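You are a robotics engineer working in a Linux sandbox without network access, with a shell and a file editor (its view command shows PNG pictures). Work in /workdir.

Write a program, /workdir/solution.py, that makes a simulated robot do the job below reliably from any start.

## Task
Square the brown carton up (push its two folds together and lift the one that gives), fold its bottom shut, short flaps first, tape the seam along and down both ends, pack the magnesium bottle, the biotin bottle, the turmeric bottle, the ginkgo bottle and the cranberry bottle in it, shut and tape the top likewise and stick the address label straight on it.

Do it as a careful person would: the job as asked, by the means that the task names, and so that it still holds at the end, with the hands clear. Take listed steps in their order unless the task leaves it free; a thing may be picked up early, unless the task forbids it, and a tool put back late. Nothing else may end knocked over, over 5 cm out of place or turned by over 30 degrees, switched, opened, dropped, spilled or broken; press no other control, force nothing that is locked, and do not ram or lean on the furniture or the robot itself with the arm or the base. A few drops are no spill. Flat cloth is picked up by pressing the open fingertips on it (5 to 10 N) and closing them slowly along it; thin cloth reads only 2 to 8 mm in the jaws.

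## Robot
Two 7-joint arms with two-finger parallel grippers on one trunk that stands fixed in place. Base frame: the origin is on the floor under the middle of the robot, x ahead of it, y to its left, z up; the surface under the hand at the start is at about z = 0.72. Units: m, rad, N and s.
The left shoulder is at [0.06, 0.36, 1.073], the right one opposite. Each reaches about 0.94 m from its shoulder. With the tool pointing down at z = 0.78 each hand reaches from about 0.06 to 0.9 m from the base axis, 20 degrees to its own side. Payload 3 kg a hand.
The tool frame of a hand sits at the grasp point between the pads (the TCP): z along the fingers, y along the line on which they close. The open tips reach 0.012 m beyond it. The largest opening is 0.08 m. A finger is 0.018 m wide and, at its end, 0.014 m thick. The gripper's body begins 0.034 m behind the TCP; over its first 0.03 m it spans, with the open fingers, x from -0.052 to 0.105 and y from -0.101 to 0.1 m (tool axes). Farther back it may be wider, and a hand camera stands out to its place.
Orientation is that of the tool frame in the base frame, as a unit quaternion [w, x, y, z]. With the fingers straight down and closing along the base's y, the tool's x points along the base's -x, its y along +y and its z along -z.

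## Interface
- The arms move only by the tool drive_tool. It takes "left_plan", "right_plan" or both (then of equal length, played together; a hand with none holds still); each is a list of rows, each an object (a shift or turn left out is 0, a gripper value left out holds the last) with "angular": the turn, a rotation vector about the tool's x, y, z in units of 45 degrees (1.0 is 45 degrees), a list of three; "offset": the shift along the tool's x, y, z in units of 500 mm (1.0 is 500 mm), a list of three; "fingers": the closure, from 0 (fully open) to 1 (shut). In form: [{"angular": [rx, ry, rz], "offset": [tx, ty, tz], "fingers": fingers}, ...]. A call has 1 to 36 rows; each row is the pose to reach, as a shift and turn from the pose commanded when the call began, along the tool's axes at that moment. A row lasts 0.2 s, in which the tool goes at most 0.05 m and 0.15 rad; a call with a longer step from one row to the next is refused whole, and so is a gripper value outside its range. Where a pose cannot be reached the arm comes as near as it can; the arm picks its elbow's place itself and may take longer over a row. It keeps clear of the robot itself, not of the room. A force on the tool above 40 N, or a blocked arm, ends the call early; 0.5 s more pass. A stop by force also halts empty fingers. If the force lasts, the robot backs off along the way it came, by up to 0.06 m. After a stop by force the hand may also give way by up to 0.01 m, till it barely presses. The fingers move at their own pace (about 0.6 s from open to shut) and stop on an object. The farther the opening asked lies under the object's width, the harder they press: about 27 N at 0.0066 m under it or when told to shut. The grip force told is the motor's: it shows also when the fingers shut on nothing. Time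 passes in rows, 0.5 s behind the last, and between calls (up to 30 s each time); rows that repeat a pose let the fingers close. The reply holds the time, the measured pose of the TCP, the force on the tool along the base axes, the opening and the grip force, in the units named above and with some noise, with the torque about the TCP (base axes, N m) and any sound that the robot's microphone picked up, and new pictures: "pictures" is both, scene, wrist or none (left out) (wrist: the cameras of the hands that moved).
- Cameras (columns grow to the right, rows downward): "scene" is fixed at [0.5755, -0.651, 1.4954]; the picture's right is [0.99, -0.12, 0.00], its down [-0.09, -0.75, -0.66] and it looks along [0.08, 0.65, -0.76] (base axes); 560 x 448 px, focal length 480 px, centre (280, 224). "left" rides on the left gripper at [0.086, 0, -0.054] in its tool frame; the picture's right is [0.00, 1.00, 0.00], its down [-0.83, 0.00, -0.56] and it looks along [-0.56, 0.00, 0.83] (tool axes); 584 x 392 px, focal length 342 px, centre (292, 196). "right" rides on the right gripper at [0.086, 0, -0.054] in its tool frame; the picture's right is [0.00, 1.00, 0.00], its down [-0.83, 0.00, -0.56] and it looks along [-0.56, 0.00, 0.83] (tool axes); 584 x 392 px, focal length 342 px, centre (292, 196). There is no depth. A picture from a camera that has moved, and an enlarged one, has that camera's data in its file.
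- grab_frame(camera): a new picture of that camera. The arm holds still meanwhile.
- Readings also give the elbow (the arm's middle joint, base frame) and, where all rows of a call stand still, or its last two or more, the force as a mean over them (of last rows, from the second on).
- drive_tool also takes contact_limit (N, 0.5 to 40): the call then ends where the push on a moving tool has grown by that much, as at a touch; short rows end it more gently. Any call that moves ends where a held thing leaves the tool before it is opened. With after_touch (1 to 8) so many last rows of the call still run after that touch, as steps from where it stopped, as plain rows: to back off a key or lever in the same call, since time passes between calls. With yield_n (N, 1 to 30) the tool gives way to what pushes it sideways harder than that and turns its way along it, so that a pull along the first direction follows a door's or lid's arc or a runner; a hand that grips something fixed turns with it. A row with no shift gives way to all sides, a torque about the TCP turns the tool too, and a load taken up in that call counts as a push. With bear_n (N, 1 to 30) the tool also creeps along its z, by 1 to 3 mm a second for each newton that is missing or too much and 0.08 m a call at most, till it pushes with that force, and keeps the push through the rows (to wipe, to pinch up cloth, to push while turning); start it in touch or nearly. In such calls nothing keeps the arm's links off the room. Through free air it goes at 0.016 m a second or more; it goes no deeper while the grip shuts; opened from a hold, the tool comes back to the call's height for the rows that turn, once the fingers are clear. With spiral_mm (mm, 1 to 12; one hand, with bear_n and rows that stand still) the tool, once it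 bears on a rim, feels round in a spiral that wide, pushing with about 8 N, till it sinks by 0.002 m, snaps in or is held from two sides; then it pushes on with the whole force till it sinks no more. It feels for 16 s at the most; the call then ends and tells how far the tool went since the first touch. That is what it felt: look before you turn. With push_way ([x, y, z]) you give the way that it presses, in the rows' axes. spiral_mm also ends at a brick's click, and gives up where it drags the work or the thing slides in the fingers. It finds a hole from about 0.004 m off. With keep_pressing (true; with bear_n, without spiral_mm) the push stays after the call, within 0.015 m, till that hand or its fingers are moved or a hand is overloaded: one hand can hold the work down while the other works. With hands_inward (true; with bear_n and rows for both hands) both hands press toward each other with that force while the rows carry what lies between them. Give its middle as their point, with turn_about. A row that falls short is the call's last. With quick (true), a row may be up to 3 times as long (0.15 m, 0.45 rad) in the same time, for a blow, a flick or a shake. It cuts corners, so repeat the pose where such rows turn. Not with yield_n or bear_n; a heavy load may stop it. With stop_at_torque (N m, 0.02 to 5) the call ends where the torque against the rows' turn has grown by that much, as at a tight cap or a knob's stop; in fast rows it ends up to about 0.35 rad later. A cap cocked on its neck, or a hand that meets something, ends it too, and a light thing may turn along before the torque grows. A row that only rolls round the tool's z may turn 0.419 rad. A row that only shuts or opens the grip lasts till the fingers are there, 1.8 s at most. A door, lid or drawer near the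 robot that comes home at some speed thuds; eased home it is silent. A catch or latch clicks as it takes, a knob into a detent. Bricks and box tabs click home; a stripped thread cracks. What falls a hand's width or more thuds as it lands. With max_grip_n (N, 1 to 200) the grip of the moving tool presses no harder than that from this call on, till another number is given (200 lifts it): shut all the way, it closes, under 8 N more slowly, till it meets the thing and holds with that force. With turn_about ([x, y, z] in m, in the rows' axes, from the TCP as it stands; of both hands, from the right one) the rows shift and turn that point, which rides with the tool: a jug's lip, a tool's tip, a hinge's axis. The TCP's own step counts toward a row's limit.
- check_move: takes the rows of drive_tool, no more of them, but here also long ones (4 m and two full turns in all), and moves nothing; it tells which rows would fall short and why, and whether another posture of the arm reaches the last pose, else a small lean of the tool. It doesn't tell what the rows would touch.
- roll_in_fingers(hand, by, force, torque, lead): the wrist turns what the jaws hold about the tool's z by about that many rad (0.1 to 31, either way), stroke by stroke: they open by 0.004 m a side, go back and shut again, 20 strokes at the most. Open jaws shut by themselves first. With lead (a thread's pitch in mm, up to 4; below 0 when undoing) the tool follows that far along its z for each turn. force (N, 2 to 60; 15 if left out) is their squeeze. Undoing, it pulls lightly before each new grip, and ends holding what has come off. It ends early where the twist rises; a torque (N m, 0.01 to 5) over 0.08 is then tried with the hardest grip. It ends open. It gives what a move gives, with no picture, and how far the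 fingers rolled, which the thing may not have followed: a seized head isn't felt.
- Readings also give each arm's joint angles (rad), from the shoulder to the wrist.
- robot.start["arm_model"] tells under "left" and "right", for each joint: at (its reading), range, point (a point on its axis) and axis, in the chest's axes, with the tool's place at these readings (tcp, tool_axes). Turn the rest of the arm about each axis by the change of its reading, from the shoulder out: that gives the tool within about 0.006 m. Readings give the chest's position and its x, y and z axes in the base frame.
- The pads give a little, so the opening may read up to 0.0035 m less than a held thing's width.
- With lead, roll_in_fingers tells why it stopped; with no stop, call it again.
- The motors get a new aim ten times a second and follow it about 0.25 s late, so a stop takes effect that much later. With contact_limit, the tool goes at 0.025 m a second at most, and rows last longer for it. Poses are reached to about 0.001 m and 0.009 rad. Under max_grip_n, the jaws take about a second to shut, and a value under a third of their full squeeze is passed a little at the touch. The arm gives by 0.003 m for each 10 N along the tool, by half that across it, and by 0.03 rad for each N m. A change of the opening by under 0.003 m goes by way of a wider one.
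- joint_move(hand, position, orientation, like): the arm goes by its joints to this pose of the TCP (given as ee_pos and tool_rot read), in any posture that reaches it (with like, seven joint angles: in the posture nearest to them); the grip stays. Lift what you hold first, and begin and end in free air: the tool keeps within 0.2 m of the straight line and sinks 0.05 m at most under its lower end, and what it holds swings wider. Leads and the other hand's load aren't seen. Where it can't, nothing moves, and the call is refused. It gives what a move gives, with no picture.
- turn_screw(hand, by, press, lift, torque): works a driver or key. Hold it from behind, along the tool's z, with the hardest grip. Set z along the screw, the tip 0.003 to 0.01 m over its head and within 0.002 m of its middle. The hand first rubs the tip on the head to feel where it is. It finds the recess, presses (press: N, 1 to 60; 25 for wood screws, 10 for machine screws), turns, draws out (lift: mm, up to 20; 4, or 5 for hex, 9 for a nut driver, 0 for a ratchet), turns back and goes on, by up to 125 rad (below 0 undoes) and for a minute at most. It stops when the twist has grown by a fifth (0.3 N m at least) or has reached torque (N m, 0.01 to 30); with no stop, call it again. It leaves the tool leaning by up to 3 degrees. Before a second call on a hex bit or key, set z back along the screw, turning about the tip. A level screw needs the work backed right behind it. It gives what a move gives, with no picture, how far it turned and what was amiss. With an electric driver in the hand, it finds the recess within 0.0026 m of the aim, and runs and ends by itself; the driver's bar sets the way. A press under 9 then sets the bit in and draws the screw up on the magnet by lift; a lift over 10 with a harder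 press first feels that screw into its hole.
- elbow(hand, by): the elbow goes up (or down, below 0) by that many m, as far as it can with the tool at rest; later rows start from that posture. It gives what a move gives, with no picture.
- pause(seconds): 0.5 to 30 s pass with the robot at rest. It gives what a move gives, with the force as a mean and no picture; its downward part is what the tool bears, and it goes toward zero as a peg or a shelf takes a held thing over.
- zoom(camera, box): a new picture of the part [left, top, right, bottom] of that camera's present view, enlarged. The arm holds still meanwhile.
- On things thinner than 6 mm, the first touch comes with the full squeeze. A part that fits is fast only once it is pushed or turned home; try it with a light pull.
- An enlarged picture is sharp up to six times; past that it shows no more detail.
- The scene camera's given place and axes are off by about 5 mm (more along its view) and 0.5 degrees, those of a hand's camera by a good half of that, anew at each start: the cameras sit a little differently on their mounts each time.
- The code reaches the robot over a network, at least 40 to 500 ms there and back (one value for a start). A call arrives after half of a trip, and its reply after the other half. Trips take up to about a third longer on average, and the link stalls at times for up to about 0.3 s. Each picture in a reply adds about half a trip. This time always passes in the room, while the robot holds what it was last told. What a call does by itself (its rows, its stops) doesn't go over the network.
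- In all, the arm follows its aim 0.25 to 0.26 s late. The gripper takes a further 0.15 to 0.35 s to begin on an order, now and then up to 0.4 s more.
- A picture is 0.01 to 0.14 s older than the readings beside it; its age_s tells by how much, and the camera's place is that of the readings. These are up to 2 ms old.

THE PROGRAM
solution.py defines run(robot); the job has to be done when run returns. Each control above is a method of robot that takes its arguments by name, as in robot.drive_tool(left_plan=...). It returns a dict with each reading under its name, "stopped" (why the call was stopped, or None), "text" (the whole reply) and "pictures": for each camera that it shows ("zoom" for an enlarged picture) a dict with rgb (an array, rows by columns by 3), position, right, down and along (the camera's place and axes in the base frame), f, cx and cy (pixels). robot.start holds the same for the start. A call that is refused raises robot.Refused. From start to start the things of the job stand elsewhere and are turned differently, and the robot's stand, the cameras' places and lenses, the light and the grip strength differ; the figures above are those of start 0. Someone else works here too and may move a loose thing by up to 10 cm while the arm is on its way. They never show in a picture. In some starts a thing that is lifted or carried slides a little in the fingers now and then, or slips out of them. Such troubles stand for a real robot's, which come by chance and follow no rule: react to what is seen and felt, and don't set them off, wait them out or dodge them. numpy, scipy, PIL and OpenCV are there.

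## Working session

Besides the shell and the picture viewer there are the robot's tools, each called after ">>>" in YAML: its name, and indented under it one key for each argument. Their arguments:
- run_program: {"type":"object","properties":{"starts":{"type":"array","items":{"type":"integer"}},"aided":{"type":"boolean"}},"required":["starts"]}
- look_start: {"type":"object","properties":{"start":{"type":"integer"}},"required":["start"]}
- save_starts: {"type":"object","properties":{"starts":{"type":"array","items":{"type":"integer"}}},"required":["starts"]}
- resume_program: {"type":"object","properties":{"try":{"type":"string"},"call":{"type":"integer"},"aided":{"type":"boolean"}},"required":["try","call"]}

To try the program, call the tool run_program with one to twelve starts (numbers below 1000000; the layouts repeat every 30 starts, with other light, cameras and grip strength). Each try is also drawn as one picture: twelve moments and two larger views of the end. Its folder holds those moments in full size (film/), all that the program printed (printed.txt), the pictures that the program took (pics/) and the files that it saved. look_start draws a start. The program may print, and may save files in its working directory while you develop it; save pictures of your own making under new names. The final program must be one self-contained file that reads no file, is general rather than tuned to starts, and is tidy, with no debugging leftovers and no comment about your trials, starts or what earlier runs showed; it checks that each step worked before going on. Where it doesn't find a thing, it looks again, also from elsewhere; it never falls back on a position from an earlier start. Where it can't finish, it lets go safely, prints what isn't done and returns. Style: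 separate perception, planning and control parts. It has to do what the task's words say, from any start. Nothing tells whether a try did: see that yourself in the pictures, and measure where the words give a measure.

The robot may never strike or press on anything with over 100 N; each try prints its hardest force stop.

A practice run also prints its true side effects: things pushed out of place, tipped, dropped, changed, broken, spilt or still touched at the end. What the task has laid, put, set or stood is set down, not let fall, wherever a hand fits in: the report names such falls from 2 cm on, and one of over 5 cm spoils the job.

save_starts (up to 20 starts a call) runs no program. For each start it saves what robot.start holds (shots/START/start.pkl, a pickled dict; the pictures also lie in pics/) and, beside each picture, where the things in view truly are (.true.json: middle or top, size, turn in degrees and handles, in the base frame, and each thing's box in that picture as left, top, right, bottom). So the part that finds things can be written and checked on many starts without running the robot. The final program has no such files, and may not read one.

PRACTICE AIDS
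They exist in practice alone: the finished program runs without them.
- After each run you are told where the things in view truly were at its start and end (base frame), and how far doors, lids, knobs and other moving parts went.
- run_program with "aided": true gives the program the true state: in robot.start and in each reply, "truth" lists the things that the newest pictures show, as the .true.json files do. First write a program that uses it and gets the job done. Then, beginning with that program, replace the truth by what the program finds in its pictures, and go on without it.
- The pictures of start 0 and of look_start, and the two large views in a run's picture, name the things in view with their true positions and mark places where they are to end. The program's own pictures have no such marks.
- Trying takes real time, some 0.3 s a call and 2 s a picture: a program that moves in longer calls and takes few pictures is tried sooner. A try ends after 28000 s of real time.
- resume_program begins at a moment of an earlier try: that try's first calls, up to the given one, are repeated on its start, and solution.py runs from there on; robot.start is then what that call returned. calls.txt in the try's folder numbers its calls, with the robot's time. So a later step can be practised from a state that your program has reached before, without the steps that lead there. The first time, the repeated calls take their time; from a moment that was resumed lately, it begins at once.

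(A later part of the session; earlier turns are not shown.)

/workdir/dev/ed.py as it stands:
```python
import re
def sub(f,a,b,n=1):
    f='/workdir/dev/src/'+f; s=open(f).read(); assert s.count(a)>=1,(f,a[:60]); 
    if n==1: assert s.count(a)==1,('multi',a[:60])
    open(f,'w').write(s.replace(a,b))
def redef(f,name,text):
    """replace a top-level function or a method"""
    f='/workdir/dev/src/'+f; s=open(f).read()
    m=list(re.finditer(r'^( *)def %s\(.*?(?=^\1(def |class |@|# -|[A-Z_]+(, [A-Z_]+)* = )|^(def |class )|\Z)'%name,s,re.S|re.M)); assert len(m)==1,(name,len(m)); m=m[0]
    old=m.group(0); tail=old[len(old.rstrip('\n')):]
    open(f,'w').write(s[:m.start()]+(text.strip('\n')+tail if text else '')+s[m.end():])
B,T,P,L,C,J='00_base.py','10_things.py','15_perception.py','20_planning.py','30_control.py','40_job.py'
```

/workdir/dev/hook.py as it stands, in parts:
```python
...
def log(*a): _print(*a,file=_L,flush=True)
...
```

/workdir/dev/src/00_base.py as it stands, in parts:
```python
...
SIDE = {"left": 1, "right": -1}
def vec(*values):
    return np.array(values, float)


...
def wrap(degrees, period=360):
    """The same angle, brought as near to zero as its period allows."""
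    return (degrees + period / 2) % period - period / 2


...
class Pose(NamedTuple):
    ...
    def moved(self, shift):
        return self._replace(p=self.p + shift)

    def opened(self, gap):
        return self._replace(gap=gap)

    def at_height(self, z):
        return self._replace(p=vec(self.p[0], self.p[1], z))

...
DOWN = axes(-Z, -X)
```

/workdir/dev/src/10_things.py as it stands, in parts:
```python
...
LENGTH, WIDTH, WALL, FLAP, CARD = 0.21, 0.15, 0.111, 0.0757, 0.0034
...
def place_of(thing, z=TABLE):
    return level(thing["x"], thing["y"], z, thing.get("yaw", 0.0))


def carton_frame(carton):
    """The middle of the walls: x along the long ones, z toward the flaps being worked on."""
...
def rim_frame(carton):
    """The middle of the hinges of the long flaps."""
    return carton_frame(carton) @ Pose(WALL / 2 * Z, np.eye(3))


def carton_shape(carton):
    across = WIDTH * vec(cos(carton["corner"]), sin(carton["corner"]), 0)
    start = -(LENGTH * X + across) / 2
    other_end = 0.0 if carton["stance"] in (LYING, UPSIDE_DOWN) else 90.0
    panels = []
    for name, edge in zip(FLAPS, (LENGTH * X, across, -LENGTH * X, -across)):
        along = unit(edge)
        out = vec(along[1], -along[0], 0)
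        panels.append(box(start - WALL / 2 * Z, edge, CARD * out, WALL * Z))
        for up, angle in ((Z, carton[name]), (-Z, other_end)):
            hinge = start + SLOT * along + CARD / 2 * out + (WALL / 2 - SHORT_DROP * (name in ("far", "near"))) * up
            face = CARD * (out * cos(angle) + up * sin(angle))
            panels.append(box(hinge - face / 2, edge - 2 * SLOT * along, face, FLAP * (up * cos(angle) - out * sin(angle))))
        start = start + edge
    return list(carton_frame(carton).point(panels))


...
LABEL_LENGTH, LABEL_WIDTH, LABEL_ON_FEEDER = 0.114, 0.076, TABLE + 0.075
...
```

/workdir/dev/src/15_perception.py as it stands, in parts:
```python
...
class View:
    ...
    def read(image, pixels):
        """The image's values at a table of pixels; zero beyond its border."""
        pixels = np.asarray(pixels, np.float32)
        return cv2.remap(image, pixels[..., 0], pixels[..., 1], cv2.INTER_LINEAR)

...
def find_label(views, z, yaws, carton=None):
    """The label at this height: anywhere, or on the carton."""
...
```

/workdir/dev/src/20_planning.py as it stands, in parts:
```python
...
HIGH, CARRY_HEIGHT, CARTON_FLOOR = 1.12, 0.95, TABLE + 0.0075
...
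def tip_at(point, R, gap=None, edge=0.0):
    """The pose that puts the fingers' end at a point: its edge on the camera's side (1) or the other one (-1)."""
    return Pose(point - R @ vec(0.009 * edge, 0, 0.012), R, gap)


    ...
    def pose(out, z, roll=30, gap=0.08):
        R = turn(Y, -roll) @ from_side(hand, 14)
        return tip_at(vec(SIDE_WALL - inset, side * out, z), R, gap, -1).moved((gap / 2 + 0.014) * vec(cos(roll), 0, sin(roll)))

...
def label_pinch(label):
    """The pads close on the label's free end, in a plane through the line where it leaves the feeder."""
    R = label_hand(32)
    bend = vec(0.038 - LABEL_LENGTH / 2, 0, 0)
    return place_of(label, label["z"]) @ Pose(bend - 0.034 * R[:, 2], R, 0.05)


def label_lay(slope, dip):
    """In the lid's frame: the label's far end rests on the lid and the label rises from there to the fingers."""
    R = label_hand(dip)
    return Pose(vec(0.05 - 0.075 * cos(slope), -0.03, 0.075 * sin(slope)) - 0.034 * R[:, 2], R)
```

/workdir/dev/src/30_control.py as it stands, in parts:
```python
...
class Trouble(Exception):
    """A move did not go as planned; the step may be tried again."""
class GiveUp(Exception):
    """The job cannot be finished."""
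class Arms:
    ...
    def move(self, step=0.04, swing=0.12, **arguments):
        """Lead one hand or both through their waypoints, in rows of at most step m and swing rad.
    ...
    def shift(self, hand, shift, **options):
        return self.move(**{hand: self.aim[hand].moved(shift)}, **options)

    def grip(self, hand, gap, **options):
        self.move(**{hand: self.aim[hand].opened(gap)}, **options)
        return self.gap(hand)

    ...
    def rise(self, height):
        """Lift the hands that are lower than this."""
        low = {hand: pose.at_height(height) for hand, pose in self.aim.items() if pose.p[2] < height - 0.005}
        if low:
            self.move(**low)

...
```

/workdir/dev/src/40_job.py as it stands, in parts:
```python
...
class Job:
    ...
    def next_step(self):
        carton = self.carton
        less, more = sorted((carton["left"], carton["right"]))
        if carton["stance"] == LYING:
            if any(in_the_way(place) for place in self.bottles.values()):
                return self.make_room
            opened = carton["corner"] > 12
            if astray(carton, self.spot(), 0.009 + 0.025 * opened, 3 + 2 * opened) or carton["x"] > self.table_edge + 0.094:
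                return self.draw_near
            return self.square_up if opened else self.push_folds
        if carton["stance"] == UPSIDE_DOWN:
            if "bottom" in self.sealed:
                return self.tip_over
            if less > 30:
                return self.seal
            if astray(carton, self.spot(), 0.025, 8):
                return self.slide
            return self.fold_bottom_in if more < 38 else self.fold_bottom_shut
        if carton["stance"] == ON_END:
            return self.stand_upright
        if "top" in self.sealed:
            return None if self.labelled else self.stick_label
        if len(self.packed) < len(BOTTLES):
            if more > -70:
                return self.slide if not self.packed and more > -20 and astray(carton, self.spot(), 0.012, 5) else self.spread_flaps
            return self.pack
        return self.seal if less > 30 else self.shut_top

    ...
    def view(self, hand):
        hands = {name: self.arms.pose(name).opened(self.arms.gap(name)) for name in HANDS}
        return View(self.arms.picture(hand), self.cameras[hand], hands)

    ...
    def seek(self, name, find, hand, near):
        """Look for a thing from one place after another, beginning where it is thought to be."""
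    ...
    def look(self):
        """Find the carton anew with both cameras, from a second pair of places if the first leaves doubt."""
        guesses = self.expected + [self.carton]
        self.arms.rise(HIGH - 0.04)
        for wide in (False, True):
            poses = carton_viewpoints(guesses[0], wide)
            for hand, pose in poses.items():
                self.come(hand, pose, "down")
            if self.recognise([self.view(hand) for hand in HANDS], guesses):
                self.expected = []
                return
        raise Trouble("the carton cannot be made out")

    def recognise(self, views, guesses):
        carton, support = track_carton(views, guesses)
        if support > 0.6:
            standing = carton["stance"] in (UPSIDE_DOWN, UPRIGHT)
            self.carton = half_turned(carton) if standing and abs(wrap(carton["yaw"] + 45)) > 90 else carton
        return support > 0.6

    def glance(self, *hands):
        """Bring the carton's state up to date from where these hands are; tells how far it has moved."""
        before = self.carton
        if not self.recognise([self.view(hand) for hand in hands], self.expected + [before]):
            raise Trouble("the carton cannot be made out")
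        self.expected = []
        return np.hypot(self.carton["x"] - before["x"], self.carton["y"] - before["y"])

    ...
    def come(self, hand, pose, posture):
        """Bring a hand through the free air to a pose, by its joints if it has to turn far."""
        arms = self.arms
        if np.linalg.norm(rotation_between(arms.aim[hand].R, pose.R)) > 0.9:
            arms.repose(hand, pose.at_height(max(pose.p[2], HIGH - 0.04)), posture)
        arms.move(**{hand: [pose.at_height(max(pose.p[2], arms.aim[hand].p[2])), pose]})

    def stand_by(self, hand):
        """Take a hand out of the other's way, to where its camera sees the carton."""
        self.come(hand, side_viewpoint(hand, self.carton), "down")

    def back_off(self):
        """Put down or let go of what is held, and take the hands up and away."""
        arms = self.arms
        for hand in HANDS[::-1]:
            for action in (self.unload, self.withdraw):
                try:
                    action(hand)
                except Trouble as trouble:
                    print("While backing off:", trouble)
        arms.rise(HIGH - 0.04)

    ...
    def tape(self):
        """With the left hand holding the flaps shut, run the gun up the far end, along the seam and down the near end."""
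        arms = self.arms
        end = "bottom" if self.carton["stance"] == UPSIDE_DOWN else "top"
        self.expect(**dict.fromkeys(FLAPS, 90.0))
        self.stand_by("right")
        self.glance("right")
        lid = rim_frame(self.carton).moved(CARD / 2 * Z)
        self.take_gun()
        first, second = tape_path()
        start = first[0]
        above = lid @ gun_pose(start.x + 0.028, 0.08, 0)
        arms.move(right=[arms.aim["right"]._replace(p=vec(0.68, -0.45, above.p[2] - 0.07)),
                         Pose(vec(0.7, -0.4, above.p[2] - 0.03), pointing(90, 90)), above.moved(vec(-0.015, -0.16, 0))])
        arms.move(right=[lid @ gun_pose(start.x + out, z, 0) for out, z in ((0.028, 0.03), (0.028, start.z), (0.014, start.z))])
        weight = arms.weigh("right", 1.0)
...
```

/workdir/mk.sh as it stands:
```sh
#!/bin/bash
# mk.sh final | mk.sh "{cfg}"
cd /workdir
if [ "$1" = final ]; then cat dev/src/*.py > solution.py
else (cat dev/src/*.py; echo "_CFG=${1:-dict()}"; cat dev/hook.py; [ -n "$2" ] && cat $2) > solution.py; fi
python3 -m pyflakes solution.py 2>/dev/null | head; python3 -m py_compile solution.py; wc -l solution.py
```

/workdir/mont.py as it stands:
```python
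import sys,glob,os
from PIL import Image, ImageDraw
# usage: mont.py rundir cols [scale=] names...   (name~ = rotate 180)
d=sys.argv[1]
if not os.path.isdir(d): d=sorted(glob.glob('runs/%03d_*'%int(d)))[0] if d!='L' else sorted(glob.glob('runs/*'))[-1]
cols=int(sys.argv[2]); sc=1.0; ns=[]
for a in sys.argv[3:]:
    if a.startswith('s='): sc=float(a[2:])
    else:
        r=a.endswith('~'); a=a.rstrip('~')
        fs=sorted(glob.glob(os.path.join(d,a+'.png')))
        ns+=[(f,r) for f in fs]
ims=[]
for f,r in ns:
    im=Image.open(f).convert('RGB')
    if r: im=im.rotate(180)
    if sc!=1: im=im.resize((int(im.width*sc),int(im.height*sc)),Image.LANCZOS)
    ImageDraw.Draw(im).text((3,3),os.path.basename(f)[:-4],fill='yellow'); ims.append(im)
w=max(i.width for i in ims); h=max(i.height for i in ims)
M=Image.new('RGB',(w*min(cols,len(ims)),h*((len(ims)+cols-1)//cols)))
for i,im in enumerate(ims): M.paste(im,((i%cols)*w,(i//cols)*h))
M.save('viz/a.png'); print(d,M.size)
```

```bash
cd /workdir/runs/065_start18; cut -c1-330 log.txt
```

```text
  see 563 upright x=0.623 y=-0.115 yaw=-0 corner=91 right=85 far=90 left=83 near=90 sup 0.87 err [-0. -1.  0.] -0 btf=90 bw=91 ftf=90 ltf=90 lw=89 rtf=90 rw=89
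0 {'name': 'address label', 'centre': [0.622, -0.146, 0.923], 'size': [0.076, 0.114, 0.0], 'yaw': -90.0, 'tilt': 0, 'foot_top_z': [0.923, 0.924]} ([0.625, -0.037, 0.866], 0.0)
50 {'name': 'address label', 'centre': [0.668, -0.147, 0.904], 'size': [0.076, 0.114, 0.0], 'yaw': -90.0, 'tilt': 50, 'foot_top_z': [0.86, 0.948]} ([0.626, -0.038, 0.865], -1.0)
90 {'name': 'address label', 'centre': [0.683, -0.147, 0.867], 'size': [0.076, 0.114, 0.0], 'yaw': -91.0, 'tilt': 91, 'foot_top_z': [0.81, 0.924]} ([0.627, -0.038, 0.865], 148.0)
  TEXT 582 run:1055 left hand out of reach, approached as far as the arm can: row 9 (row 9: joint 7 at its end (1 is at the shoulder); short by 0.002 m and 0.07 rad)
125 {'name': 'address label', 'centre': [0.675, -0.147, 0.836], 'size': [0.076, 0.114, 0.0], 'yaw': -91.0, 'tilt': 122, 'foot_top_z': [0.787, 0.885]} ([0.627, -0.037, 0.865], 178.0)
end {'name': 'address label', 'centre': [0.675, -0.147, 0.836], 'size': [0.076, 0.114, 0.0], 'yaw': -92.0, 'tilt': 122, 'foot_top_z': [0.787, 0.885]} ([0.628, -0.037, 0.865], 178.0)
STOPPED by dev
END t=1143 calls 585 wall 67
```

```bash
cd /workdir; cat > /tmp/a.py <<'E'
exec(open('/workdir/dev/ed.py').read())
redef(J,'stick_label','''
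    def label_on_lid(self):
        """Look at the carton from the right, and find the label on its lid."""
        self.stand_by("right")
        views = [self.view("right")]
        if not self.recognise(views, [self.carton]):
            raise Trouble("the carton cannot be made out")
        return find_label(views, lid_frame(self.carton).p[2], self.carton["yaw"] + np.arange(-88, 90, 4), self.carton)

    def stick_label(self):
        label = self.label_on_lid()
        if label is None:
            self.take_label()
            self.lay_label()
            self.stand_by("left")
            label = self.label_on_lid()
            if label is None:
                raise Trouble("the label is not on the lid")
        self.press_label(label)
        label = self.label_on_lid()
        if label is None:
            raise Trouble("the label has not stayed on the lid")
        if abs(wrap(label["yaw"] - self.carton["yaw"], 90)) > 8:
            raise GiveUp("the label sticks askew")
        self.labelled = True

    def take_label(self):
        """Pinch the label's free end and draw it off the feeder."""
        arms = self.arms
        self.label = self.seek("label", lambda views: find_label(views, LABEL_ON_FEEDER, np.arange(-60, 61, 4)), "left", self.label)
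        pinch, feeder = label_pinch(self.label), place_of(self.label)
        self.come("left", pinch.moved(-0.07 * pinch.R[:, 2]), "forward")
        arms.move(left=pinch, step=0.02)
        arms.grip("left", 0.0)
        arms.move(left=[pinch.opened(None).moved(feeder.R @ vec(-back, 0, up))
                        for back, up in ((0.02, 0.005), (0.06, 0.015), (0.11, 0.03), (0.14, 0.08))], step=0.01)
        arms.move(left=arms.aim["left"].at_height(0.99), step=0.03)

    def lay_label(self):
        arms = self.arms
        self.glance("right")
        way = [lid_frame(self.carton) @ label_lay(*angles)
               for angles in ((52, 32), (45, 34), (35, 37), (25, 40), (15, 44), (7, 48), (1, 48))]
        arms.move(left=[way[0].at_height(0.99), way[0].moved(0.03 * Z)], step=0.03)
        arms.move(left=way, step=0.01)
        arms.grip("left", 0.012)
        back = -place_of(self.carton).R[:, 0]
        arms.shift("left", 0.05 * back + 0.005 * Z, step=0.005)
        arms.shift("left", 0.03 * back + 0.15 * Z)

    def press_label(self, label):
        """Dab the label down all over with the right fingertips."""
        arms = self.arms
        dabs = [place_of(label, label["z"]) @ tip_at(vec(x, y, 0), DOWN, 0.0) for x in (0, 0.038, -0.038) for y in (-0.018, 0.018)]
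        self.stand_by("left")
        self.come("right", dabs[0].moved(0.02 * Z), "down")
        for dab in dabs:
            arms.move(right=[arms.aim["right"].at_height(dab.p[2] + 0.012), dab.moved(0.012 * Z)], step=0.02)
            if not arms.move(right=dab.moved(-0.006 * Z), step=0.003, contact_limit=3):
                raise Trouble("the fingers did not meet the lid")
            arms.move(right=[arms.aim["right"]] * 5, bear_n=8)
        arms.shift("right", 0.1 * Z)
''')
sub(T,'''def carton_shape(carton):''','''def lid_frame(carton):
    """The middle of the outer face of the shut flaps."""
    return rim_frame(carton).moved(CARD / 2 * Z)


def carton_shape(carton):''')
sub(J,'lid = rim_frame(self.carton).moved(CARD / 2 * Z)','lid = lid_frame(self.carton)')
sub(J,'''        self.arms.rise(HIGH - 0.04)
        for wide in''','''        self.part_hands()
        for wide in''')
sub(J,'''        self.arms.rise(HIGH - 0.04)
        poses = seam''','''        self.part_hands()
        poses = seam''')
sub(J,'''    def back_off(self):''','''    def part_hands(self):
        """Lift the hands, and take each to its own side of the carton."""
        self.arms.rise(HIGH - 0.04)
        lacking = {hand: 0.13 - SIDE[hand] * (pose.p[1] - carton_frame(self.carton).p[1]) for hand, pose in self.arms.aim.items()}
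        aside = {hand: self.arms.aim[hand].moved(SIDE[hand] * way * Y) for hand, way in lacking.items() if way > 0.02}
        if aside:
            self.arms.move(**aside)

    def back_off(self):''')
E
python3 /tmp/a.py; ./mk.sh "dict(maxtries=4,maxtrouble=1)"
```

```text
1791 solution.py
```

>>> run_program:
  starts: [0,1,2,3]
  aided: true

```text
start 0: the program ran to its end; ended at 41 s after 26 calls; force stops 0; side effects: none; picture: runs/066_start0/film.png
truly, at the start (base frame, m): brown carton middle [0.662, -0.082, 0.722], turned -72.0 degrees; magnesium bottle middle [0.618, 0.085, 0.764], turned -71.0 degrees; brown carton inside top [0.615, -0.097, 0.798], turned -72.0 degrees; biotin bottle middle [0.648, 0.242, 0.758], turned -137.0 degrees; turmeric bottle middle [0.72, 0.125, 0.763], turned -72.0 degrees; ginkgo bottle middle [0.73, 0.2, 0.761], turned -108.0 degrees; cranberry bottle middle [0.831, 0.089, 0.762], turned -123.0 degrees; address label middle [0.89, 0.228, 0.795], turned -87.0 degrees; brown carton back bottom flap middle [0.619, -0.253, 0.731], turned to 0.0 degrees (shut 90.0, open 0.0); display hook middle [0.721, 0.363, 0.755], turned -90.0 degrees; brown carton right bottom flap middle [0.632, -0.281, 0.724], turned to -0.0 degrees (shut 90.0, open 0.0); display hook middle [0.721, 0.415, 0.755], turned -90.0 degrees; stand post middle [0.815, 0.375, 0.809], turned -90.0 degrees; display hook middle [0.721, 0.467, 0.755], turned -90.0 degrees; brown carton front bottom flap middle [0.573, -0.111, 0.722], turned to 0.0 degrees (shut 90.0, open 0.0); brown carton back wall middle [0.709, -0.224, 0.731], turned to 178.0 degrees (shut 90.0, open 0.0)
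truly, at the end (base frame, m): magnesium bottle middle [0.618, 0.085, 0.764], turned -71.0 degrees; brown carton inside top [0.615, -0.097, 0.798], turned -72.0 degrees; biotin bottle middle [0.648, 0.242, 0.758], turned -137.0 degrees; turmeric bottle middle [0.72, 0.125, 0.763], turned -72.0 degrees; ginkgo bottle middle [0.73, 0.2, 0.761], turned -108.0 degrees; cranberry bottle middle [0.831, 0.089, 0.762], turned -123.0 degrees; address label middle [0.89, 0.228, 0.795], turned -87.0 degrees; brown carton left top flap middle [0.738, -0.025, 0.728], turned to 0.0 degrees (shut 90.0, open 0.0); label feeder middle [0.916, 0.229, 0.757], turned -87.0 degrees; brown carton front top flap middle [0.751, -0.053, 0.722], turned to 0.0 degrees (shut 90.0, open 0.0); brown carton left wall middle [0.653, -0.053, 0.728], turned to 2.0 degrees (shut 90.0, open 0.0); stand post middle [0.815, 0.375, 0.809], turned -90.0 degrees; leaflet middle [1.008, -0.089, 0.853], turned -86.0 degrees; display hook middle [0.721, 0.363, 0.755], turned -90.0 degrees; brown carton left bottom flap middle [0.567, -0.081, 0.728], turned to 0.0 degrees (shut 90.0, open 0.0); brown carton back top flap middle [0.798, -0.195, 0.731], turned to 0.0 degrees (shut 90.0, open 0.0)
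truly, parts that move: brown carton back bottom flap turns from 90 (shut) to 0 (open) degrees: 0 at the start, 0 to 0 on the way, 0 at the end; brown carton right bottom flap turns from 90 (shut) to 0 (open) degrees: -0 at the start, -0 to -0 on the way, -0 at the end; brown carton front bottom flap turns from 90 (shut) to 0 (open) degrees: 0 at the start, 0 to 0 on the way, 0 at the end; brown carton back wall turns from 90 (shut) to 0 (open) degrees: 178 at the start, 178 to 178 on the way, 178 at the end; brown carton left bottom flap turns from 90 (shut) to 0 (open) degrees: 0 at the start, 0 to 0 on the way, 0 at the end; brown carton left wall turns from 90 (shut) to 0 (open) degrees: 2 at the start, 2 to 2 on the way, 2 at the end; brown carton right wall turns from 90 (shut) to 0 (open) degrees: 2 at the start, 2 to 2 on the way, 2 at the end; brown carton left top flap turns from 90 (shut) to 0 (open) degrees: 0 at the start, 0 to 0 on the way, 0 at the end
Trying again: the left hand does not reach its goal
Giving up: the left hand does not reach its goal
Not done: squaring the carton; shutting and taping the bottom; packing the magnesium bottle; packing the biotin bottle; packing the turmeric bottle; packing the ginkgo bottle; packing the cranberry bottle; shutting and taping the top; sticking the label on

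start 1: the program ran to its end; ended at 1112 s after 656 calls; force stops 0; side effects: none; picture: runs/066_start1/film.png
truly, at the start (base frame, m): brown carton middle [0.7, -0.036, 0.722], turned -96.0 degrees; magnesium bottle middle [0.602, 0.129, 0.764], turned -65.0 degrees; brown carton inside top [0.651, -0.031, 0.798], turned -96.0 degrees; biotin bottle middle [0.653, 0.239, 0.758], turned -87.0 degrees; turmeric bottle middle [0.703, 0.132, 0.763], turned -60.0 degrees; ginkgo bottle middle [0.759, 0.24, 0.761], turned -113.0 degrees; cranberry bottle middle [0.821, 0.166, 0.762], turned -101.0 degrees; address label middle [0.936, 0.211, 0.795], turned -115.0 degrees; brown carton back bottom flap middle [0.591, -0.176, 0.731], turned to 0.0 degrees (shut 90.0, open 0.0); brown carton right bottom flap middle [0.592, -0.206, 0.724], turned to -0.0 degrees (shut 90.0, open 0.0); brown carton back wall middle [0.685, -0.185, 0.731], turned to 178.0 degrees (shut 90.0, open 0.0); brown carton right wall middle [0.682, -0.216, 0.724], turned to 2.0 degrees (shut 90.0, open 0.0); brown carton back top flap middle [0.778, -0.195, 0.731], turned to 0.0 degrees (shut 90.0, open 0.0); brown carton right top flap middle [0.771, -0.225, 0.724], turned to -0.0 degrees (shut 90.0, open 0.0); red tape gun middle [0.726, -0.408, 0.749], turned 11.0 degrees; brown carton front bottom flap middle [0.607, -0.026, 0.722], turned to 0.0 degrees (shut 90.0, open 0.0)
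truly, at the end (base frame, m): brown carton middle [0.612, -0.037, 0.777], turned 0.0 degrees; biotin bottle middle [0.663, -0.148, 0.765], turned -85.0 degrees; turmeric bottle middle [0.665, -0.086, 0.77], turned -61.0 degrees; address label middle [0.936, 0.211, 0.795], turned -115.0 degrees; brown carton front top flap middle [0.612, -0.051, 0.868], turned to 22.1 degrees (shut 90.0, open 0.0); brown carton back top flap middle [0.618, -0.175, 0.868], turned to 23.2 degrees (shut 90.0, open 0.0); brown carton left top flap middle [0.546, -0.112, 0.831], turned to 87.8 degrees (shut 90.0, open 0.0); brown carton left wall middle [0.508, -0.114, 0.777], turned to 87.7 degrees (shut 90.0, open 0.0); brown carton back wall middle [0.618, -0.19, 0.777], turned to 92.3 degrees (shut 90.0, open 0.0); brown carton right top flap middle [0.684, -0.115, 0.831], turned to 87.8 degrees (shut 90.0, open 0.0)
truly, parts that move: brown carton back bottom flap turns from 90 (shut) to 0 (open) degrees: 0 at the start, -1.5 to 90.3 on the way, 90 at the end; brown carton right bottom flap turns from 90 (shut) to 0 (open) degrees: -0 at the start, -0 to 92.1 on the way, 89.7 at the end; brown carton back wall turns from 90 (shut) to 0 (open) degrees: 178 at the start, 45 to 178 on the way, 92.3 at the end; brown carton right wall turns from 90 (shut) to 0 (open) degrees: 2 at the start, 2 to 135 on the way, 87.7 at the end; brown carton back top flap turns from 90 (shut) to 0 (open) degrees: 0 at the start, -158.4 to 90.6 on the way, 23.2 at the end; brown carton right top flap turns from 90 (shut) to 0 (open) degrees: -0 at the start, -0 to 101.1 on the way, 87.8 at the end; brown carton front bottom flap turns from 90 (shut) to 0 (open) degrees: 0 at the start, -1.5 to 90.3 on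 the way, 90 at the end; brown carton left bottom flap turns from 90 (shut) to 0 (open) degrees: 0 at the start, 0 to 91.8 on the way, 89.7 at the end
The bottom has no tape down the far end and down the near end
The bottom has no tape down the near end
The bottom has no tape down the near end
Trying again: stopped in row 8 (right hand): the held thing left the tool; the commanded pose is now the measured one
Giving up: the step 'seal' does not succeed
Not done: shutting and taping the top; sticking the label on

start 2: the program ran to its end; ended at 826 s after 501 calls; force stops 0; side effects: none; picture: runs/066_start2/film.png
truly, at the start (base frame, m): brown carton middle [0.678, -0.104, 0.722], turned -78.0 degrees; magnesium bottle middle [0.615, 0.063, 0.764], turned -92.0 degrees; brown carton inside top [0.63, -0.114, 0.798], turned -78.0 degrees; biotin bottle middle [0.603, 0.211, 0.758], turned -71.0 degrees; turmeric bottle middle [0.709, 0.122, 0.763], turned -57.0 degrees; ginkgo bottle middle [0.621, 0.134, 0.761], turned -86.0 degrees; cranberry bottle middle [0.788, 0.145, 0.762], turned -99.0 degrees; address label middle [0.926, 0.218, 0.795], turned -77.0 degrees; brown carton back bottom flap middle [0.617, -0.269, 0.731], turned to 0.0 degrees (shut 90.0, open 0.0); brown carton right bottom flap middle [0.627, -0.298, 0.724], turned to -0.0 degrees (shut 90.0, open 0.0); brown carton front bottom flap middle [0.587, -0.123, 0.722], turned to 0.0 degrees (shut 90.0, open 0.0); brown carton left bottom flap middle [0.584, -0.093, 0.728], turned to 0.0 degrees (shut 90.0, open 0.0); brown carton back wall middle [0.709, -0.25, 0.731], turned to 178.0 degrees (shut 90.0, open 0.0); brown carton right wall middle [0.715, -0.28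, 0.724], turned to 2.0 degrees (shut 90.0, open 0.0); brown carton left wall middle [0.672, -0.074, 0.728], turned to 2.0 degrees (shut 90.0, open 0.0); display hook middle [0.721, 0.363, 0.755], turned -90.0 degrees
truly, at the end (base frame, m): brown carton middle [0.659, -0.037, 0.851], turned -173.0 degrees; magnesium bottle middle [0.615, 0.063, 0.764], turned -92.0 degrees; brown carton inside top [0.668, -0.113, 0.901], turned -173.0 degrees; biotin bottle middle [0.603, 0.211, 0.758], turned -71.0 degrees; turmeric bottle middle [0.709, 0.122, 0.763], turned -57.0 degrees; ginkgo bottle middle [0.621, 0.134, 0.761], turned -86.0 degrees; cranberry bottle middle [0.788, 0.145, 0.762], turned -99.0 degrees; address label middle [0.926, 0.218, 0.795], turned -77.0 degrees; brown carton right bottom flap middle [0.597, -0.123, 0.903], turned to 89.9 degrees (shut 90.0, open 0.0); brown carton front bottom flap middle [0.663, -0.075, 0.907], turned to 90.2 degrees (shut 90.0, open 0.0); brown carton back bottom flap middle [0.667, -0.152, 0.907], turned to 90.1 degrees (shut 90.0, open 0.0); brown carton right wall middle [0.559, -0.127, 0.851], turned to 87.7 degrees (shut 90.0, open 0.0); brown carton back wall middle [0.672, -0.19, 0.851], turned to 92.3 degrees (shut 90.0, open 0.0); brown carton left bottom flap middle [0.733, -0.103, 0.903], turned to 89.9 degrees (shut 90.0, open 0.0); brown carton right top flap middle [0.559, -0.127, 0.762], turned to -0.0 degrees (shut 90.0, open 0.0); brown carton left wall middle [0.771, -0.1, 0.851], turned to 87.7 degrees (shut 90.0, open 0.0)
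truly, parts that move: brown carton back bottom flap turns from 90 (shut) to 0 (open) degrees: 0 at the start, -1.4 to 90.3 on the way, 90.1 at the end; brown carton right bottom flap turns from 90 (shut) to 0 (open) degrees: -0 at the start, -0 to 92.1 on the way, 89.9 at the end; brown carton front bottom flap turns from 90 (shut) to 0 (open) degrees: 0 at the start, -1.5 to 90.3 on the way, 90.2 at the end; brown carton left bottom flap turns from 90 (shut) to 0 (open) degrees: 0 at the start, 0 to 91.3 on the way, 89.9 at the end; brown carton back wall turns from 90 (shut) to 0 (open) degrees: 178 at the start, 45 to 178 on the way, 92.3 at the end; brown carton right wall turns from 90 (shut) to 0 (open) degrees: 2 at the start, 2 to 135 on the way, 87.7 at the end; brown carton left wall turns from 90 (shut) to 0 (open) degrees: 2 at the start, 2 to 87.7 on the way, 87.7 at the end; brown carton left top flap turns from 90 (shut) to 0 (open) degrees: 0 at the start, 0 to 0 on the way, 0 at the end
The bottom has no tape down the near end
The bottom has no tape down the near end
The bottom has no tape down the near end
The bottom has no tape down the near end
Giving up: the step 'seal' does not succeed
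Not done: shutting and taping the bottom; packing the magnesium bottle; packing the biotin bottle; packing the turmeric bottle; packing the ginkgo bottle; packing the cranberry bottle; shutting and taping the top; sticking the label on

start 3: the program ran to its end; ended at 40 s after 25 calls; force stops 0; side effects: none; picture: runs/066_start3/film.png
truly, at the start (base frame, m): brown carton middle [0.701, -0.097, 0.722], turned -100.0 degrees; magnesium bottle middle [0.617, 0.143, 0.764], turned -88.0 degrees; brown carton inside top [0.652, -0.088, 0.798], turned -100.0 degrees; biotin bottle middle [0.625, 0.22, 0.758], turned -115.0 degrees; turmeric bottle middle [0.733, 0.113, 0.763], turned -68.0 degrees; ginkgo bottle middle [0.73, 0.216, 0.761], turned -88.0 degrees; cranberry bottle middle [0.838, 0.04, 0.762], turned -92.0 degrees; address label middle [0.936, 0.243, 0.795], turned -58.0 degrees; brown carton back bottom flap middle [0.584, -0.229, 0.731], turned to 0.0 degrees (shut 90.0, open 0.0); brown carton back wall middle [0.677, -0.244, 0.731], turned to 178.0 degrees (shut 90.0, open 0.0); brown carton front bottom flap middle [0.609, -0.081, 0.722], turned to 0.0 degrees (shut 90.0, open 0.0); brown carton back top flap middle [0.769, -0.26, 0.731], turned to 0.0 degrees (shut 90.0, open 0.0); brown carton left bottom flap middle [0.618, -0.052, 0.728], turned to 0.0 degrees (shut 90.0, open 0.0); brown carton left wall middle [0.706, -0.067, 0.728], turned to 2.0 degrees (shut 90.0, open 0.0); display hook middle [0.721, 0.363, 0.755], turned -90.0 degrees; brown carton front top flap middle [0.794, -0.112, 0.722], turned to 0.0 degrees (shut 90.0, open 0.0)
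truly, at the end (base frame, m): brown carton middle [0.701, -0.097, 0.722], turned -100.0 degrees; magnesium bottle middle [0.617, 0.143, 0.764], turned -88.0 degrees; brown carton inside top [0.652, -0.088, 0.798], turned -100.0 degrees; biotin bottle middle [0.625, 0.22, 0.758], turned -115.0 degrees; turmeric bottle middle [0.733, 0.113, 0.763], turned -68.0 degrees; ginkgo bottle middle [0.73, 0.216, 0.761], turned -88.0 degrees; cranberry bottle middle [0.838, 0.04, 0.762], turned -92.0 degrees; address label middle [0.936, 0.243, 0.795], turned -58.0 degrees; brown carton left wall middle [0.706, -0.067, 0.728], turned to 2.0 degrees (shut 90.0, open 0.0); brown carton left top flap middle [0.795, -0.082, 0.728], turned to 0.0 degrees (shut 90.0, open 0.0); brown carton front top flap middle [0.794, -0.112, 0.722], turned to 0.0 degrees (shut 90.0, open 0.0); brown carton left bottom flap middle [0.618, -0.052, 0.728], turned to 0.0 degrees (shut 90.0, open 0.0); brown carton front bottom flap middle [0.609, -0.081, 0.722], turned to 0.0 degrees (shut 90.0, open 0.0); label feeder middle [0.958, 0.257, 0.757], turned -58.0 degrees; stand post middle [0.815, 0.375, 0.809], turned -90.0 degrees
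truly, parts that move: brown carton back bottom flap turns from 90 (shut) to 0 (open) degrees: 0 at the start, 0 to 0 on the way, 0 at the end; brown carton back wall turns from 90 (shut) to 0 (open) degrees: 178 at the start, 178 to 178 on the way, 178 at the end; brown carton front bottom flap turns from 90 (shut) to 0 (open) degrees: 0 at the start, 0 to 0 on the way, 0 at the end; brown carton back top flap turns from 90 (shut) to 0 (open) degrees: 0 at the start, 0 to 0 on the way, 0 at the end; brown carton left bottom flap turns from 90 (shut) to 0 (open) degrees: 0 at the start, 0 to 0 on the way, 0 at the end; brown carton left wall turns from 90 (shut) to 0 (open) degrees: 2 at the start, 2 to 2 on the way, 2 at the end; brown carton front top flap turns from 90 (shut) to 0 (open) degrees: 0 at the start, 0 to 0 on the way, 0 at the end; brown carton left top flap turns from 90 (shut) to 0 (open) degrees: 0 at the start, 0 to 0 on the way, 0 at the end
Trying again: the left hand does not reach its goal
Giving up: the left hand does not reach its goal
Not done: squaring the carton; shutting and taping the bottom; packing the magnesium bottle; packing the biotin bottle; packing the turmeric bottle; packing the ginkgo bottle; packing the cranberry bottle; shutting and taping the top; sticking the label on
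```

```bash
cd /workdir/runs; cat > /workdir/lg.sh <<'E'
#!/bin/bash
# compact log: lg.sh rundir
grep -v -e "^  find_bottle 8" -e "^  find_label 8" -e "^  find_gun 8" /workdir/runs/$1/log.txt | sed -e 's/ bbf=.*//; s/ bw=.*//; s/ btf=.*//; s/ wall [0-9]*//; s/upside down/UD/; s/right=/r/; s/far=/f/; s/left=/l/; s/near=/n/; s/corner=/c/; s/ bottle//' | cut -c1-${2:-170}
E
chmod +x ../lg.sh; for s in 0 3; do ../lg.sh 066_start$s 240| head -5; done; ../lg.sh 066_start1; tail -1 066_start[12]/log.txt
```

```text
  see 13 lying x=0.661 y=-0.082 yaw=18 c2 r0 f0 l0 n0 sup 0.99 err [-1. -0. -0.] 0
STEP make_room call 13 t=15
  find_bottle 17 cranberry None [0.831, 0.089, 0.762]
  find_bottle 21 cranberry x=0.829 y=0.088 yaw=0 err [-2. -1.]
  TEXT 22 take_bottle:1538 left hand out of reach, approached as far as the arm can: row 16 (row 16: joint 7 at its end (1 is at the shoulder); short by 0.007 m and 0.052 rad)
  see 13 lying x=0.702 y=-0.096 yaw=-10 c3 r0 f0 l0 n0 sup 0.99 err [ 1.  1. -0.] 0
STEP make_room call 13 t=15
  find_bottle 17 cranberry None [0.838, 0.04, 0.762]
  find_bottle 21 cranberry x=0.835 y=0.038 yaw=0 err [-3. -2.]
  TEXT 22 take_bottle:1538 left hand out of reach, approached as far as the arm can: row 16 (row 16: joint 7 at its end (1 is at the shoulder); short by 0.009 m and 0.087 rad)
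  see 13 lying x=0.701 y=-0.035 yaw=-7 c3 r0 f0 l0 n0 sup 0.98 err [ 1.  1. -0.] -1
STEP draw_near call 13 t=17
  find_gun 16 red tape gun x=0.725 y=-0.406 yaw=11 err [-1.  2.]
  see 31 lying x=0.701 y=-0.036 yaw=-7 c3 r0 f0 l0 n0 sup 0.98 err [ 1.  0. -0.] -1
STEP draw_near call 31 t=42
  see 44 lying x=0.630 y=-0.098 yaw=-1 c3 r0 f0 l0 n0 sup 0.96 err [ 0.  1. -0.] -0
STEP push_folds call 44 t=62
  see 72 lying x=0.630 y=-0.110 yaw=-2 c17 r0 f0 l0 n0 sup 0.96 err [-0.  1. -0.] -1
STEP square_up call 72 t=107
  see 89 lying x=0.629 y=-0.111 yaw=-1 c85 r0 f0 l0 n0 sup 0.96 err [-0.  0. -0.] -0
  see 98 UD x=0.684 y=-0.123 yaw=-90 c84 r-1 f-2 l2 n1 sup 0.75 err [2. 0. 0.] -0
STEP fold_bottom_in call 98 t=160
  see 113 UD x=0.674 y=-0.122 yaw=-91 c87 r-2 f85 l25 n85 sup 0.88 err [1. 2. 0.] -0
STEP fold_bottom_in call 113 t=192
  see 128 UD x=0.676 y=-0.122 yaw=-91 c86 r-4 f89 l45 n85 sup 0.80 err [3. 2. 0.] 1
STEP slide call 128 t=224
  see 142 UD x=0.653 y=-0.117 yaw=-180 c88 r0 f67 l41 n85 sup 0.88 err [-1.  0.  0.] -0
STEP fold_bottom_shut call 142 t=249
  see 158 UD x=0.653 y=-0.120 yaw=-0 c88 r51 f85 l41 n68 sup 0.79 err [0. 1. 0.] -0
STEP seal call 158 t=279
  see 165 UD x=0.653 y=-0.119 yaw=-0 c88 r90 f90 l89 n90 sup 0.96 err [0. 4. 0.] -1
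  find_gun 168 red tape gun x=0.728 y=-0.435 yaw=10 
  roll 5 5 6 5 5 4 4 4 4 4 5 8 7 8 6 7 2.4
  roll 7 8 7 7 7 8 6 8 5 6 4 2 6 10 11 15 14 16 18 -4.6
  TEXT 223 tape:1481 heard: snap
  see 236 UD x=0.656 y=-0.116 yaw=2 c87 r88 f90 l86 n90 sup 0.92 err [ 2. -1.  0.] 0
PRINT The bottom has no tape down the far end and down the near end
  see 243 UD x=0.655 y=-0.115 yaw=3 c88 r83 f90 l84 n75 sup 0.80 err [-2. -0.  0.] 1
STEP seal call 243 t=407
  see 250 UD x=0.656 y=-0.113 yaw=2 c89 r90 f90 l89 n90 sup 0.93 err [0. 5. 0.] -0
  find_gun 253 red tape gun x=0.722 y=-0.432 yaw=11 
  roll 4 4 5 4 5 6 5 4 4 4 6 6 8 8 7 6 2.2
  roll 7 9 7 8 6 6 6 7 6 6 5 5 5 9 13 15 15 16 15 -7.3
  TEXT 303 tape:1481 heard: snap
  see 316 UD x=0.659 y=-0.113 yaw=3 c87 r88 f90 l86 n90 sup 0.93 err [ 1. -1.  0.] 0
PRINT The bottom has no tape down the near end
  see 323 UD x=0.657 y=-0.111 yaw=3 c89 r84 f90 l85 n75 sup 0.79 err [-1.  0.  0.] -0
STEP seal call 323 t=532
  see 330 UD x=0.657 y=-0.109 yaw=2 c89 r90 f90 l89 n90 sup 0.92 err [0. 5. 0.] -1
  find_gun 333 red tape gun x=0.720 y=-0.428 yaw=10 
  roll 4 5 5 5 5 4 5 5 5 5 5 7 8 9 9 8 -0.6
  roll 8 7 7 7 7 8 7 7 7 4 4 7 4 4 5 5 5 6 4 6.0
  see 405 UD x=0.660 y=-0.110 yaw=4 c88 r88 f90 l86 n90 sup 0.94 err [ 2. -1.  0.] -0
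PRINT The bottom has no tape down the near end
  see 412 UD x=0.657 y=-0.110 yaw=4 c88 r84 f90 l85 n77 sup 0.78 err [-2. -0.  0.] 0
STEP seal call 412 t=662
  see 419 UD x=0.659 y=-0.107 yaw=3 c89 r90 f90 l90 n90 sup 0.94 err [0. 5. 0.] -1
  find_gun 422 red tape gun x=0.718 y=-0.430 yaw=12 
  roll 4 5 5 4 5 5 5 4 4 5 6 9 9 7 7 6 2.4
  roll 8 10 9 8 7 8 6 6 7 5 5 4 6 4 5 5 6 5 4 3.6
  TEXT 473 tape:1481 heard: snap
  see 486 UD x=0.659 y=-0.107 yaw=5 c87 r89 f90 l86 n90 sup 0.94 err [ 1. -1.  0.] -0
  see 493 UD x=0.657 y=-0.106 yaw=5 c88 r83 f90 l85 n74 sup 0.80 err [-2. -1.  0.] -0
STEP tip_over call 493 t=789
  see 510 on end x=0.689 y=-0.180 yaw=2 c92 r0 f0 l0 n0 sup 0.85 err [-2.  1. -1.] 1
STEP stand_upright call 510 t=825
  see 525 upright x=0.625 y=-0.121 yaw=-0 c93 r1 f-0 l0 n-0 sup 0.94 err [-1.  0.  0.] -0
STEP spread_flaps call 525 t=854
  see 535 upright x=0.624 y=-0.119 yaw=-0 c93 r-84 f0 l-85 n-1 sup 0.91 err [-0.  1.  0.] -0
STEP pack call 535 t=881
  find_bottle 538 magnesium x=0.603 y=0.130 yaw=0 err [1. 1.]
  see 545 upright x=0.622 y=-0.120 yaw=-0 c92 r-85 f0 l-86 n0 sup 0.99 err [-1. -0.  0.] -0 fbf=90 ftf=-87 lbf=90 lw=88 rbf=90 rw=88
  find_bottle 552 biotin x=0.655 y=0.240 yaw=0 err [2. 1.]
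  see 559 upright x=0.622 y=-0.120 yaw=-0 c92 r-85 f-0 l-86 n0 sup 0.99 err [-1. -0.  0.] -0 fbf=90 ftf=-87 lbf=90 lw=88 rbf=90 rw=88
  find_bottle 566 turmeric x=0.704 y=0.132 yaw=0 err [1. 0.]
  see 573 upright x=0.622 y=-0.120 yaw=-0 c92 r-85 f0 l-85 n0 sup 1.00 err [-1.  0.  0.] -0 fbf=90 ftf=-87 lbf=90 lw=88 rbf=90 rw=88
  find_bottle 580 ginkgo x=0.760 y=0.240 yaw=0 err [1. 0.]
  see 587 upright x=0.624 y=-0.116 yaw=0 c92 r-85 f0 l-86 n0 sup 0.97 err [-1. -0.  0.] -1 fbf=90 ftf=-87 lbf=90 lw=88 rbf=90 rw=88
  find_bottle 594 cranberry x=0.822 y=0.167 yaw=0 err [1. 1.]
  see 601 upright x=0.623 y=-0.118 yaw=2 c93 r-86 f0 l-86 n1 sup 0.97 err [-1.  1.  0.] -0 fbf=90 ftf=-87 lbf=90 lw=88 rbf=90 rw=88
  see 611 upright x=0.622 y=-0.115 yaw=0 c93 r-84 f0 l-86 n-0 sup 0.88 err [-0.  1.  0.] -1
STEP shut_top call 611 t=1009
  see 636 upright x=0.623 y=-0.113 yaw=0 c92 r90 f90 l90 n90 sup 0.98 err [-0.  1.  0.] -1
  find_gun 639 red tape gun x=0.714 y=-0.434 yaw=13 
  TEXT 647 tape:1467 heard: thud stopped in row 8 (right hand): the held thing left the tool; the commanded pose is now the measured one
PRINT Trying again: stopped in row 8 (right hand): the held thing left the tool; the commanded pose is now the measured one
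  see 656 upright x=0.615 y=-0.113 yaw=-0 c93 r89 f58 l90 n38 sup 0.62 err [-1.  1.  0.] -0
STEP seal call 656 t=1112
PRINT Giving up: the step 'seal' does not succeed
PRINT Not done: shutting and taping the top; sticking the label on
END t=1112 calls 656tail: option used in invalid context -- 1
```

```bash
cd /workdir/runs; for s in 1 2; do tail -n1 066_start$s/log.txt; done; ../lg.sh 066_start2 | grep -e roll -e TEXT -e STEP -e gun; awk '$1>=208 && $1<=223' 066_start1/trace.txt | cut -c1-150;  awk '$1>=640 && $1<=650' 066_start1/trace.txt | cut -c1-190; cd ..; python3 mont.py runs/066_start1 3 s=0.8 v235 v236 v315 v404 v485 v656
```

```text
END t=1112 calls 656 wall 1801
END t=825 calls 501 wall 1377
STEP draw_near call 13 t=18
  find_gun 16 red tape gun x=0.745 y=-0.422 yaw=5 err [-0.  0.]
STEP draw_near call 31 t=44
STEP push_folds call 43 t=64
STEP square_up call 71 t=111
STEP fold_bottom_in call 97 t=164
STEP fold_bottom_in call 112 t=196
STEP slide call 127 t=230
STEP fold_bottom_shut call 141 t=256
STEP seal call 157 t=287
  find_gun 167 red tape gun x=0.765 y=-0.467 yaw=4 
  roll 5 5 5 6 5 5 5 5 4 4 6 7 6 7 7 8 0.2
  roll 8 6 8 6 7 6 7 7 6 5 5 5 6 10 13 15 14 17 16 -6.9
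  TEXT 221 tape:1481 heard: rip, snap
STEP seal call 241 t=419
  find_gun 251 red tape gun x=0.760 y=-0.467 yaw=4 
  roll 5 6 5 5 4 6 5 4 5 4 6 8 7 8 8 7 1.6
  roll 7 10 7 8 7 7 5 8 6 5 4 3 6 8 12 17 15 15 16 -5.9
  TEXT 305 tape:1481 heard: snap
STEP seal call 325 t=553
  find_gun 335 red tape gun x=0.755 y=-0.468 yaw=4 
  roll 7 6 6 5 5 6 5 5 4 5 4 8 7 5 6 7 0.3
  roll 7 10 7 7 7 6 7 6 6 7 4 4 5 8 13 17 18 16 16 -3.3
  TEXT 394 tape:1481 heard: snap
STEP seal call 414 t=690
  find_gun 425 red tape gun x=0.749 y=-0.466 yaw=4 
  roll 5 5 5 5 4 6 5 4 4 5 6 8 7 6 9 8 -0.7
  roll 7 8 7 8 7 8 8 7 6 5 5 5 6 9 15 14 15 16 -0 -0.6
  TEXT 481 tape:1481 heard: snap
STEP seal call 501 t=825
208 358 drive roll_along:1492 R [ 0.387 -0.122  1.013] F[0.3 1.1 1.3] g0.0219 q[-0.2 -0.1  0.3  2.8  1.7  1.6 -0.8] | heard: rip
209 359 drive roll_along:1492 R [ 0.38  -0.121  1.014] F[-1.5 -0.7  1.6] g0.0219 q[-0.2 -0.2  0.3  2.8  1.7  1.6 -0.8] | 
210 359 drive roll_along:1492 R [ 0.376 -0.122  1.013] F[-0.8 -0.5 -2.1] g0.0219 q[-0.2 -0.2  0.3  2.8  1.7  1.6 -0.7] | 
211 360 drive roll_along:1492 R [ 0.377 -0.122  1.014] F[-3.7  0.7 -2.3] g0.0219 q[-0.2 -0.2  0.3  2.8  1.7  1.6 -0.7] | 
212 361 drive roll_along:1492 R [ 0.374 -0.122  1.011] F[-0.4 -0.4 -4. ] g0.0219 q[-0.2 -0.2  0.3  2.8  1.7  1.6 -0.7] | 
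213 362 drive roll_along:1492 R [ 0.375 -0.121  1.011] F[-2.6  0.4 -2.6] g0.0219 q[-0.2 -0.2  0.3  2.8  1.7  1.6 -0.7] | 
214 362 drive roll_along:1492 R [ 0.375 -0.121  1.011] F[-1.3  0.4 -3.9] g0.0219 q[-0.2 -0.2  0.3  2.8  1.7  1.6 -0.7] | 
215 363 drive roll_along:1492 R [ 0.375 -0.122  1.011] F[-1.3  0.5 -3.1] g0.0219 q[-0.2 -0.2  0.3  2.8  1.7  1.6 -0.7] | 
216 364 drive roll_along:1492 R [ 0.373 -0.122  1.008] F[-4.9  0.5  0.1] g0.0219 q[-0.2 -0.2  0.3  2.8  1.7  1.6 -0.8] | 
217 365 drive roll_along:1492 R [ 0.372 -0.122  1.006] F[-9.4  0.   5.1] g0.0219 q[-0.2 -0.1  0.3  2.8  1.7  1.6 -0.8] | 
218 366 drive roll_along:1492 R [ 0.37  -0.122  1.002] F[-11.   -0.3   8.8] g0.0221 q[-0.2 -0.1  0.3  2.8  1.7  1.6 -0.8] | 
219 366 drive roll_along:1492 R [ 0.368 -0.121  0.992] F[-14.6   1.2  10.9] g0.0229 q[-0.2 -0.1  0.3  2.8  1.7  1.6 -0.8] | 
220 367 drive roll_along:1492 R [ 0.365 -0.121  0.983] F[-13.9   0.1   9.7] g0.0239 q[-0.2 -0.1  0.3  2.8  1.7  1.6 -0.9] | 
221 368 drive roll_along:1492 R [ 0.363 -0.121  0.972] F[-15.4   0.    8.6] g0.0249 q[-0.2 -0.   0.3  2.8  1.7  1.5 -0.9] | 
222 369 drive roll_along:1492 R [ 0.361 -0.12   0.962] F[-17.3   0.6   8.3] g0.0264 q[-0.2  0.   0.3  2.8  1.7  1.5 -1. ] | 
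223 375 drive tape:1481 R [ 0.369 -0.123  1.18 ] F[-0.2  0.8 -3.8] g0.0221 q[-0.2 -0.7  0.2  2.8  1.7  1.6  0.3] | heard: snap
640 1084 drive take_gun:1426 R [ 0.673 -0.458  0.778] F[ 0.7  0.6 -0.4] g0.0496 q[ 0.   0.7 -0.2  1.9  0.3  0.6 -0.5] | 
641 1086 drive take_gun:1427 R [ 0.674 -0.459  0.752] F[-0.5  0.8  0.2] g0.0496 q[ 0.   0.7 -0.2  1.9  0.3  0.5 -0.6] | 
642 1086 drive take_gun:1427 R [ 0.675 -0.46   0.753] F[-0.4  0.4  0.7] g0.0496 q[ 0.   0.7 -0.2  1.9  0.3  0.5 -0.6] | 
643 1087 drive take_gun:1427 R [ 0.674 -0.461  0.752] F[-0.6 -0.1  0.2] g0.0496 q[ 0.   0.7 -0.2  1.9  0.3  0.5 -0.6] | 
644 1089 drive take_gun:1428 R [ 0.674 -0.46   0.753] F[ 1.6 -0.2  0.7] g0.0219 q[ 0.   0.7 -0.2  1.9  0.3  0.5 -0.6] | 
645 1090 drive take_gun:1432 R [ 0.673 -0.461  0.792] F[ 0.2 -0.3 -3.7] g0.0219 q[ 0.1  0.7 -0.2  1.9  0.3  0.6 -0.6] | 
646 1098 drive tape:1465 R [ 0.787 -0.275  1.103] F[ 0.8  0.5 -4.2] g0.0219 q[-0.2  0.8 -0.   1.2  1.5  1.8  1.1] | 
647 1100 drive tape:1467 R [ 0.802 -0.116  0.984] F[ 0.9 -0.4 -0.1] g0.0001 q[0.  1.  0.  1.2 1.6 1.5 1. ] | heard: thud stopped in row 8 (right hand): the held thing left the tool; the comm
648 1101 drive withdraw:1235 R [ 0.803 -0.176  0.985] F[-0.9 -0.8  0.4] g0.0001 q[-0.1  1.   0.   1.2  1.5  1.6  1. ] | 
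649 1102 drive withdraw:1235 L [ 0.556 -0.116  0.894] F[0.4 0.3 1.3] g0.0800 q[ 0.9  0.5 -0.1  1.8 -0.4  0.5  1.1] | 
650 1104 drive back_off:1215 L [ 0.557 -0.116  1.068] F[0.6 0.4 0.3] g0.0800 q[ 0.9  0.3 -0.1  1.7 -0.3  0.9  1. ] R [ 0.803 -0.176  1.08 ] F[ 1.3  0.6 -0.1] g0.0001 q[-0.1  0.8  0.   1.2  1
runs/066_start1 (1401, 626)
```

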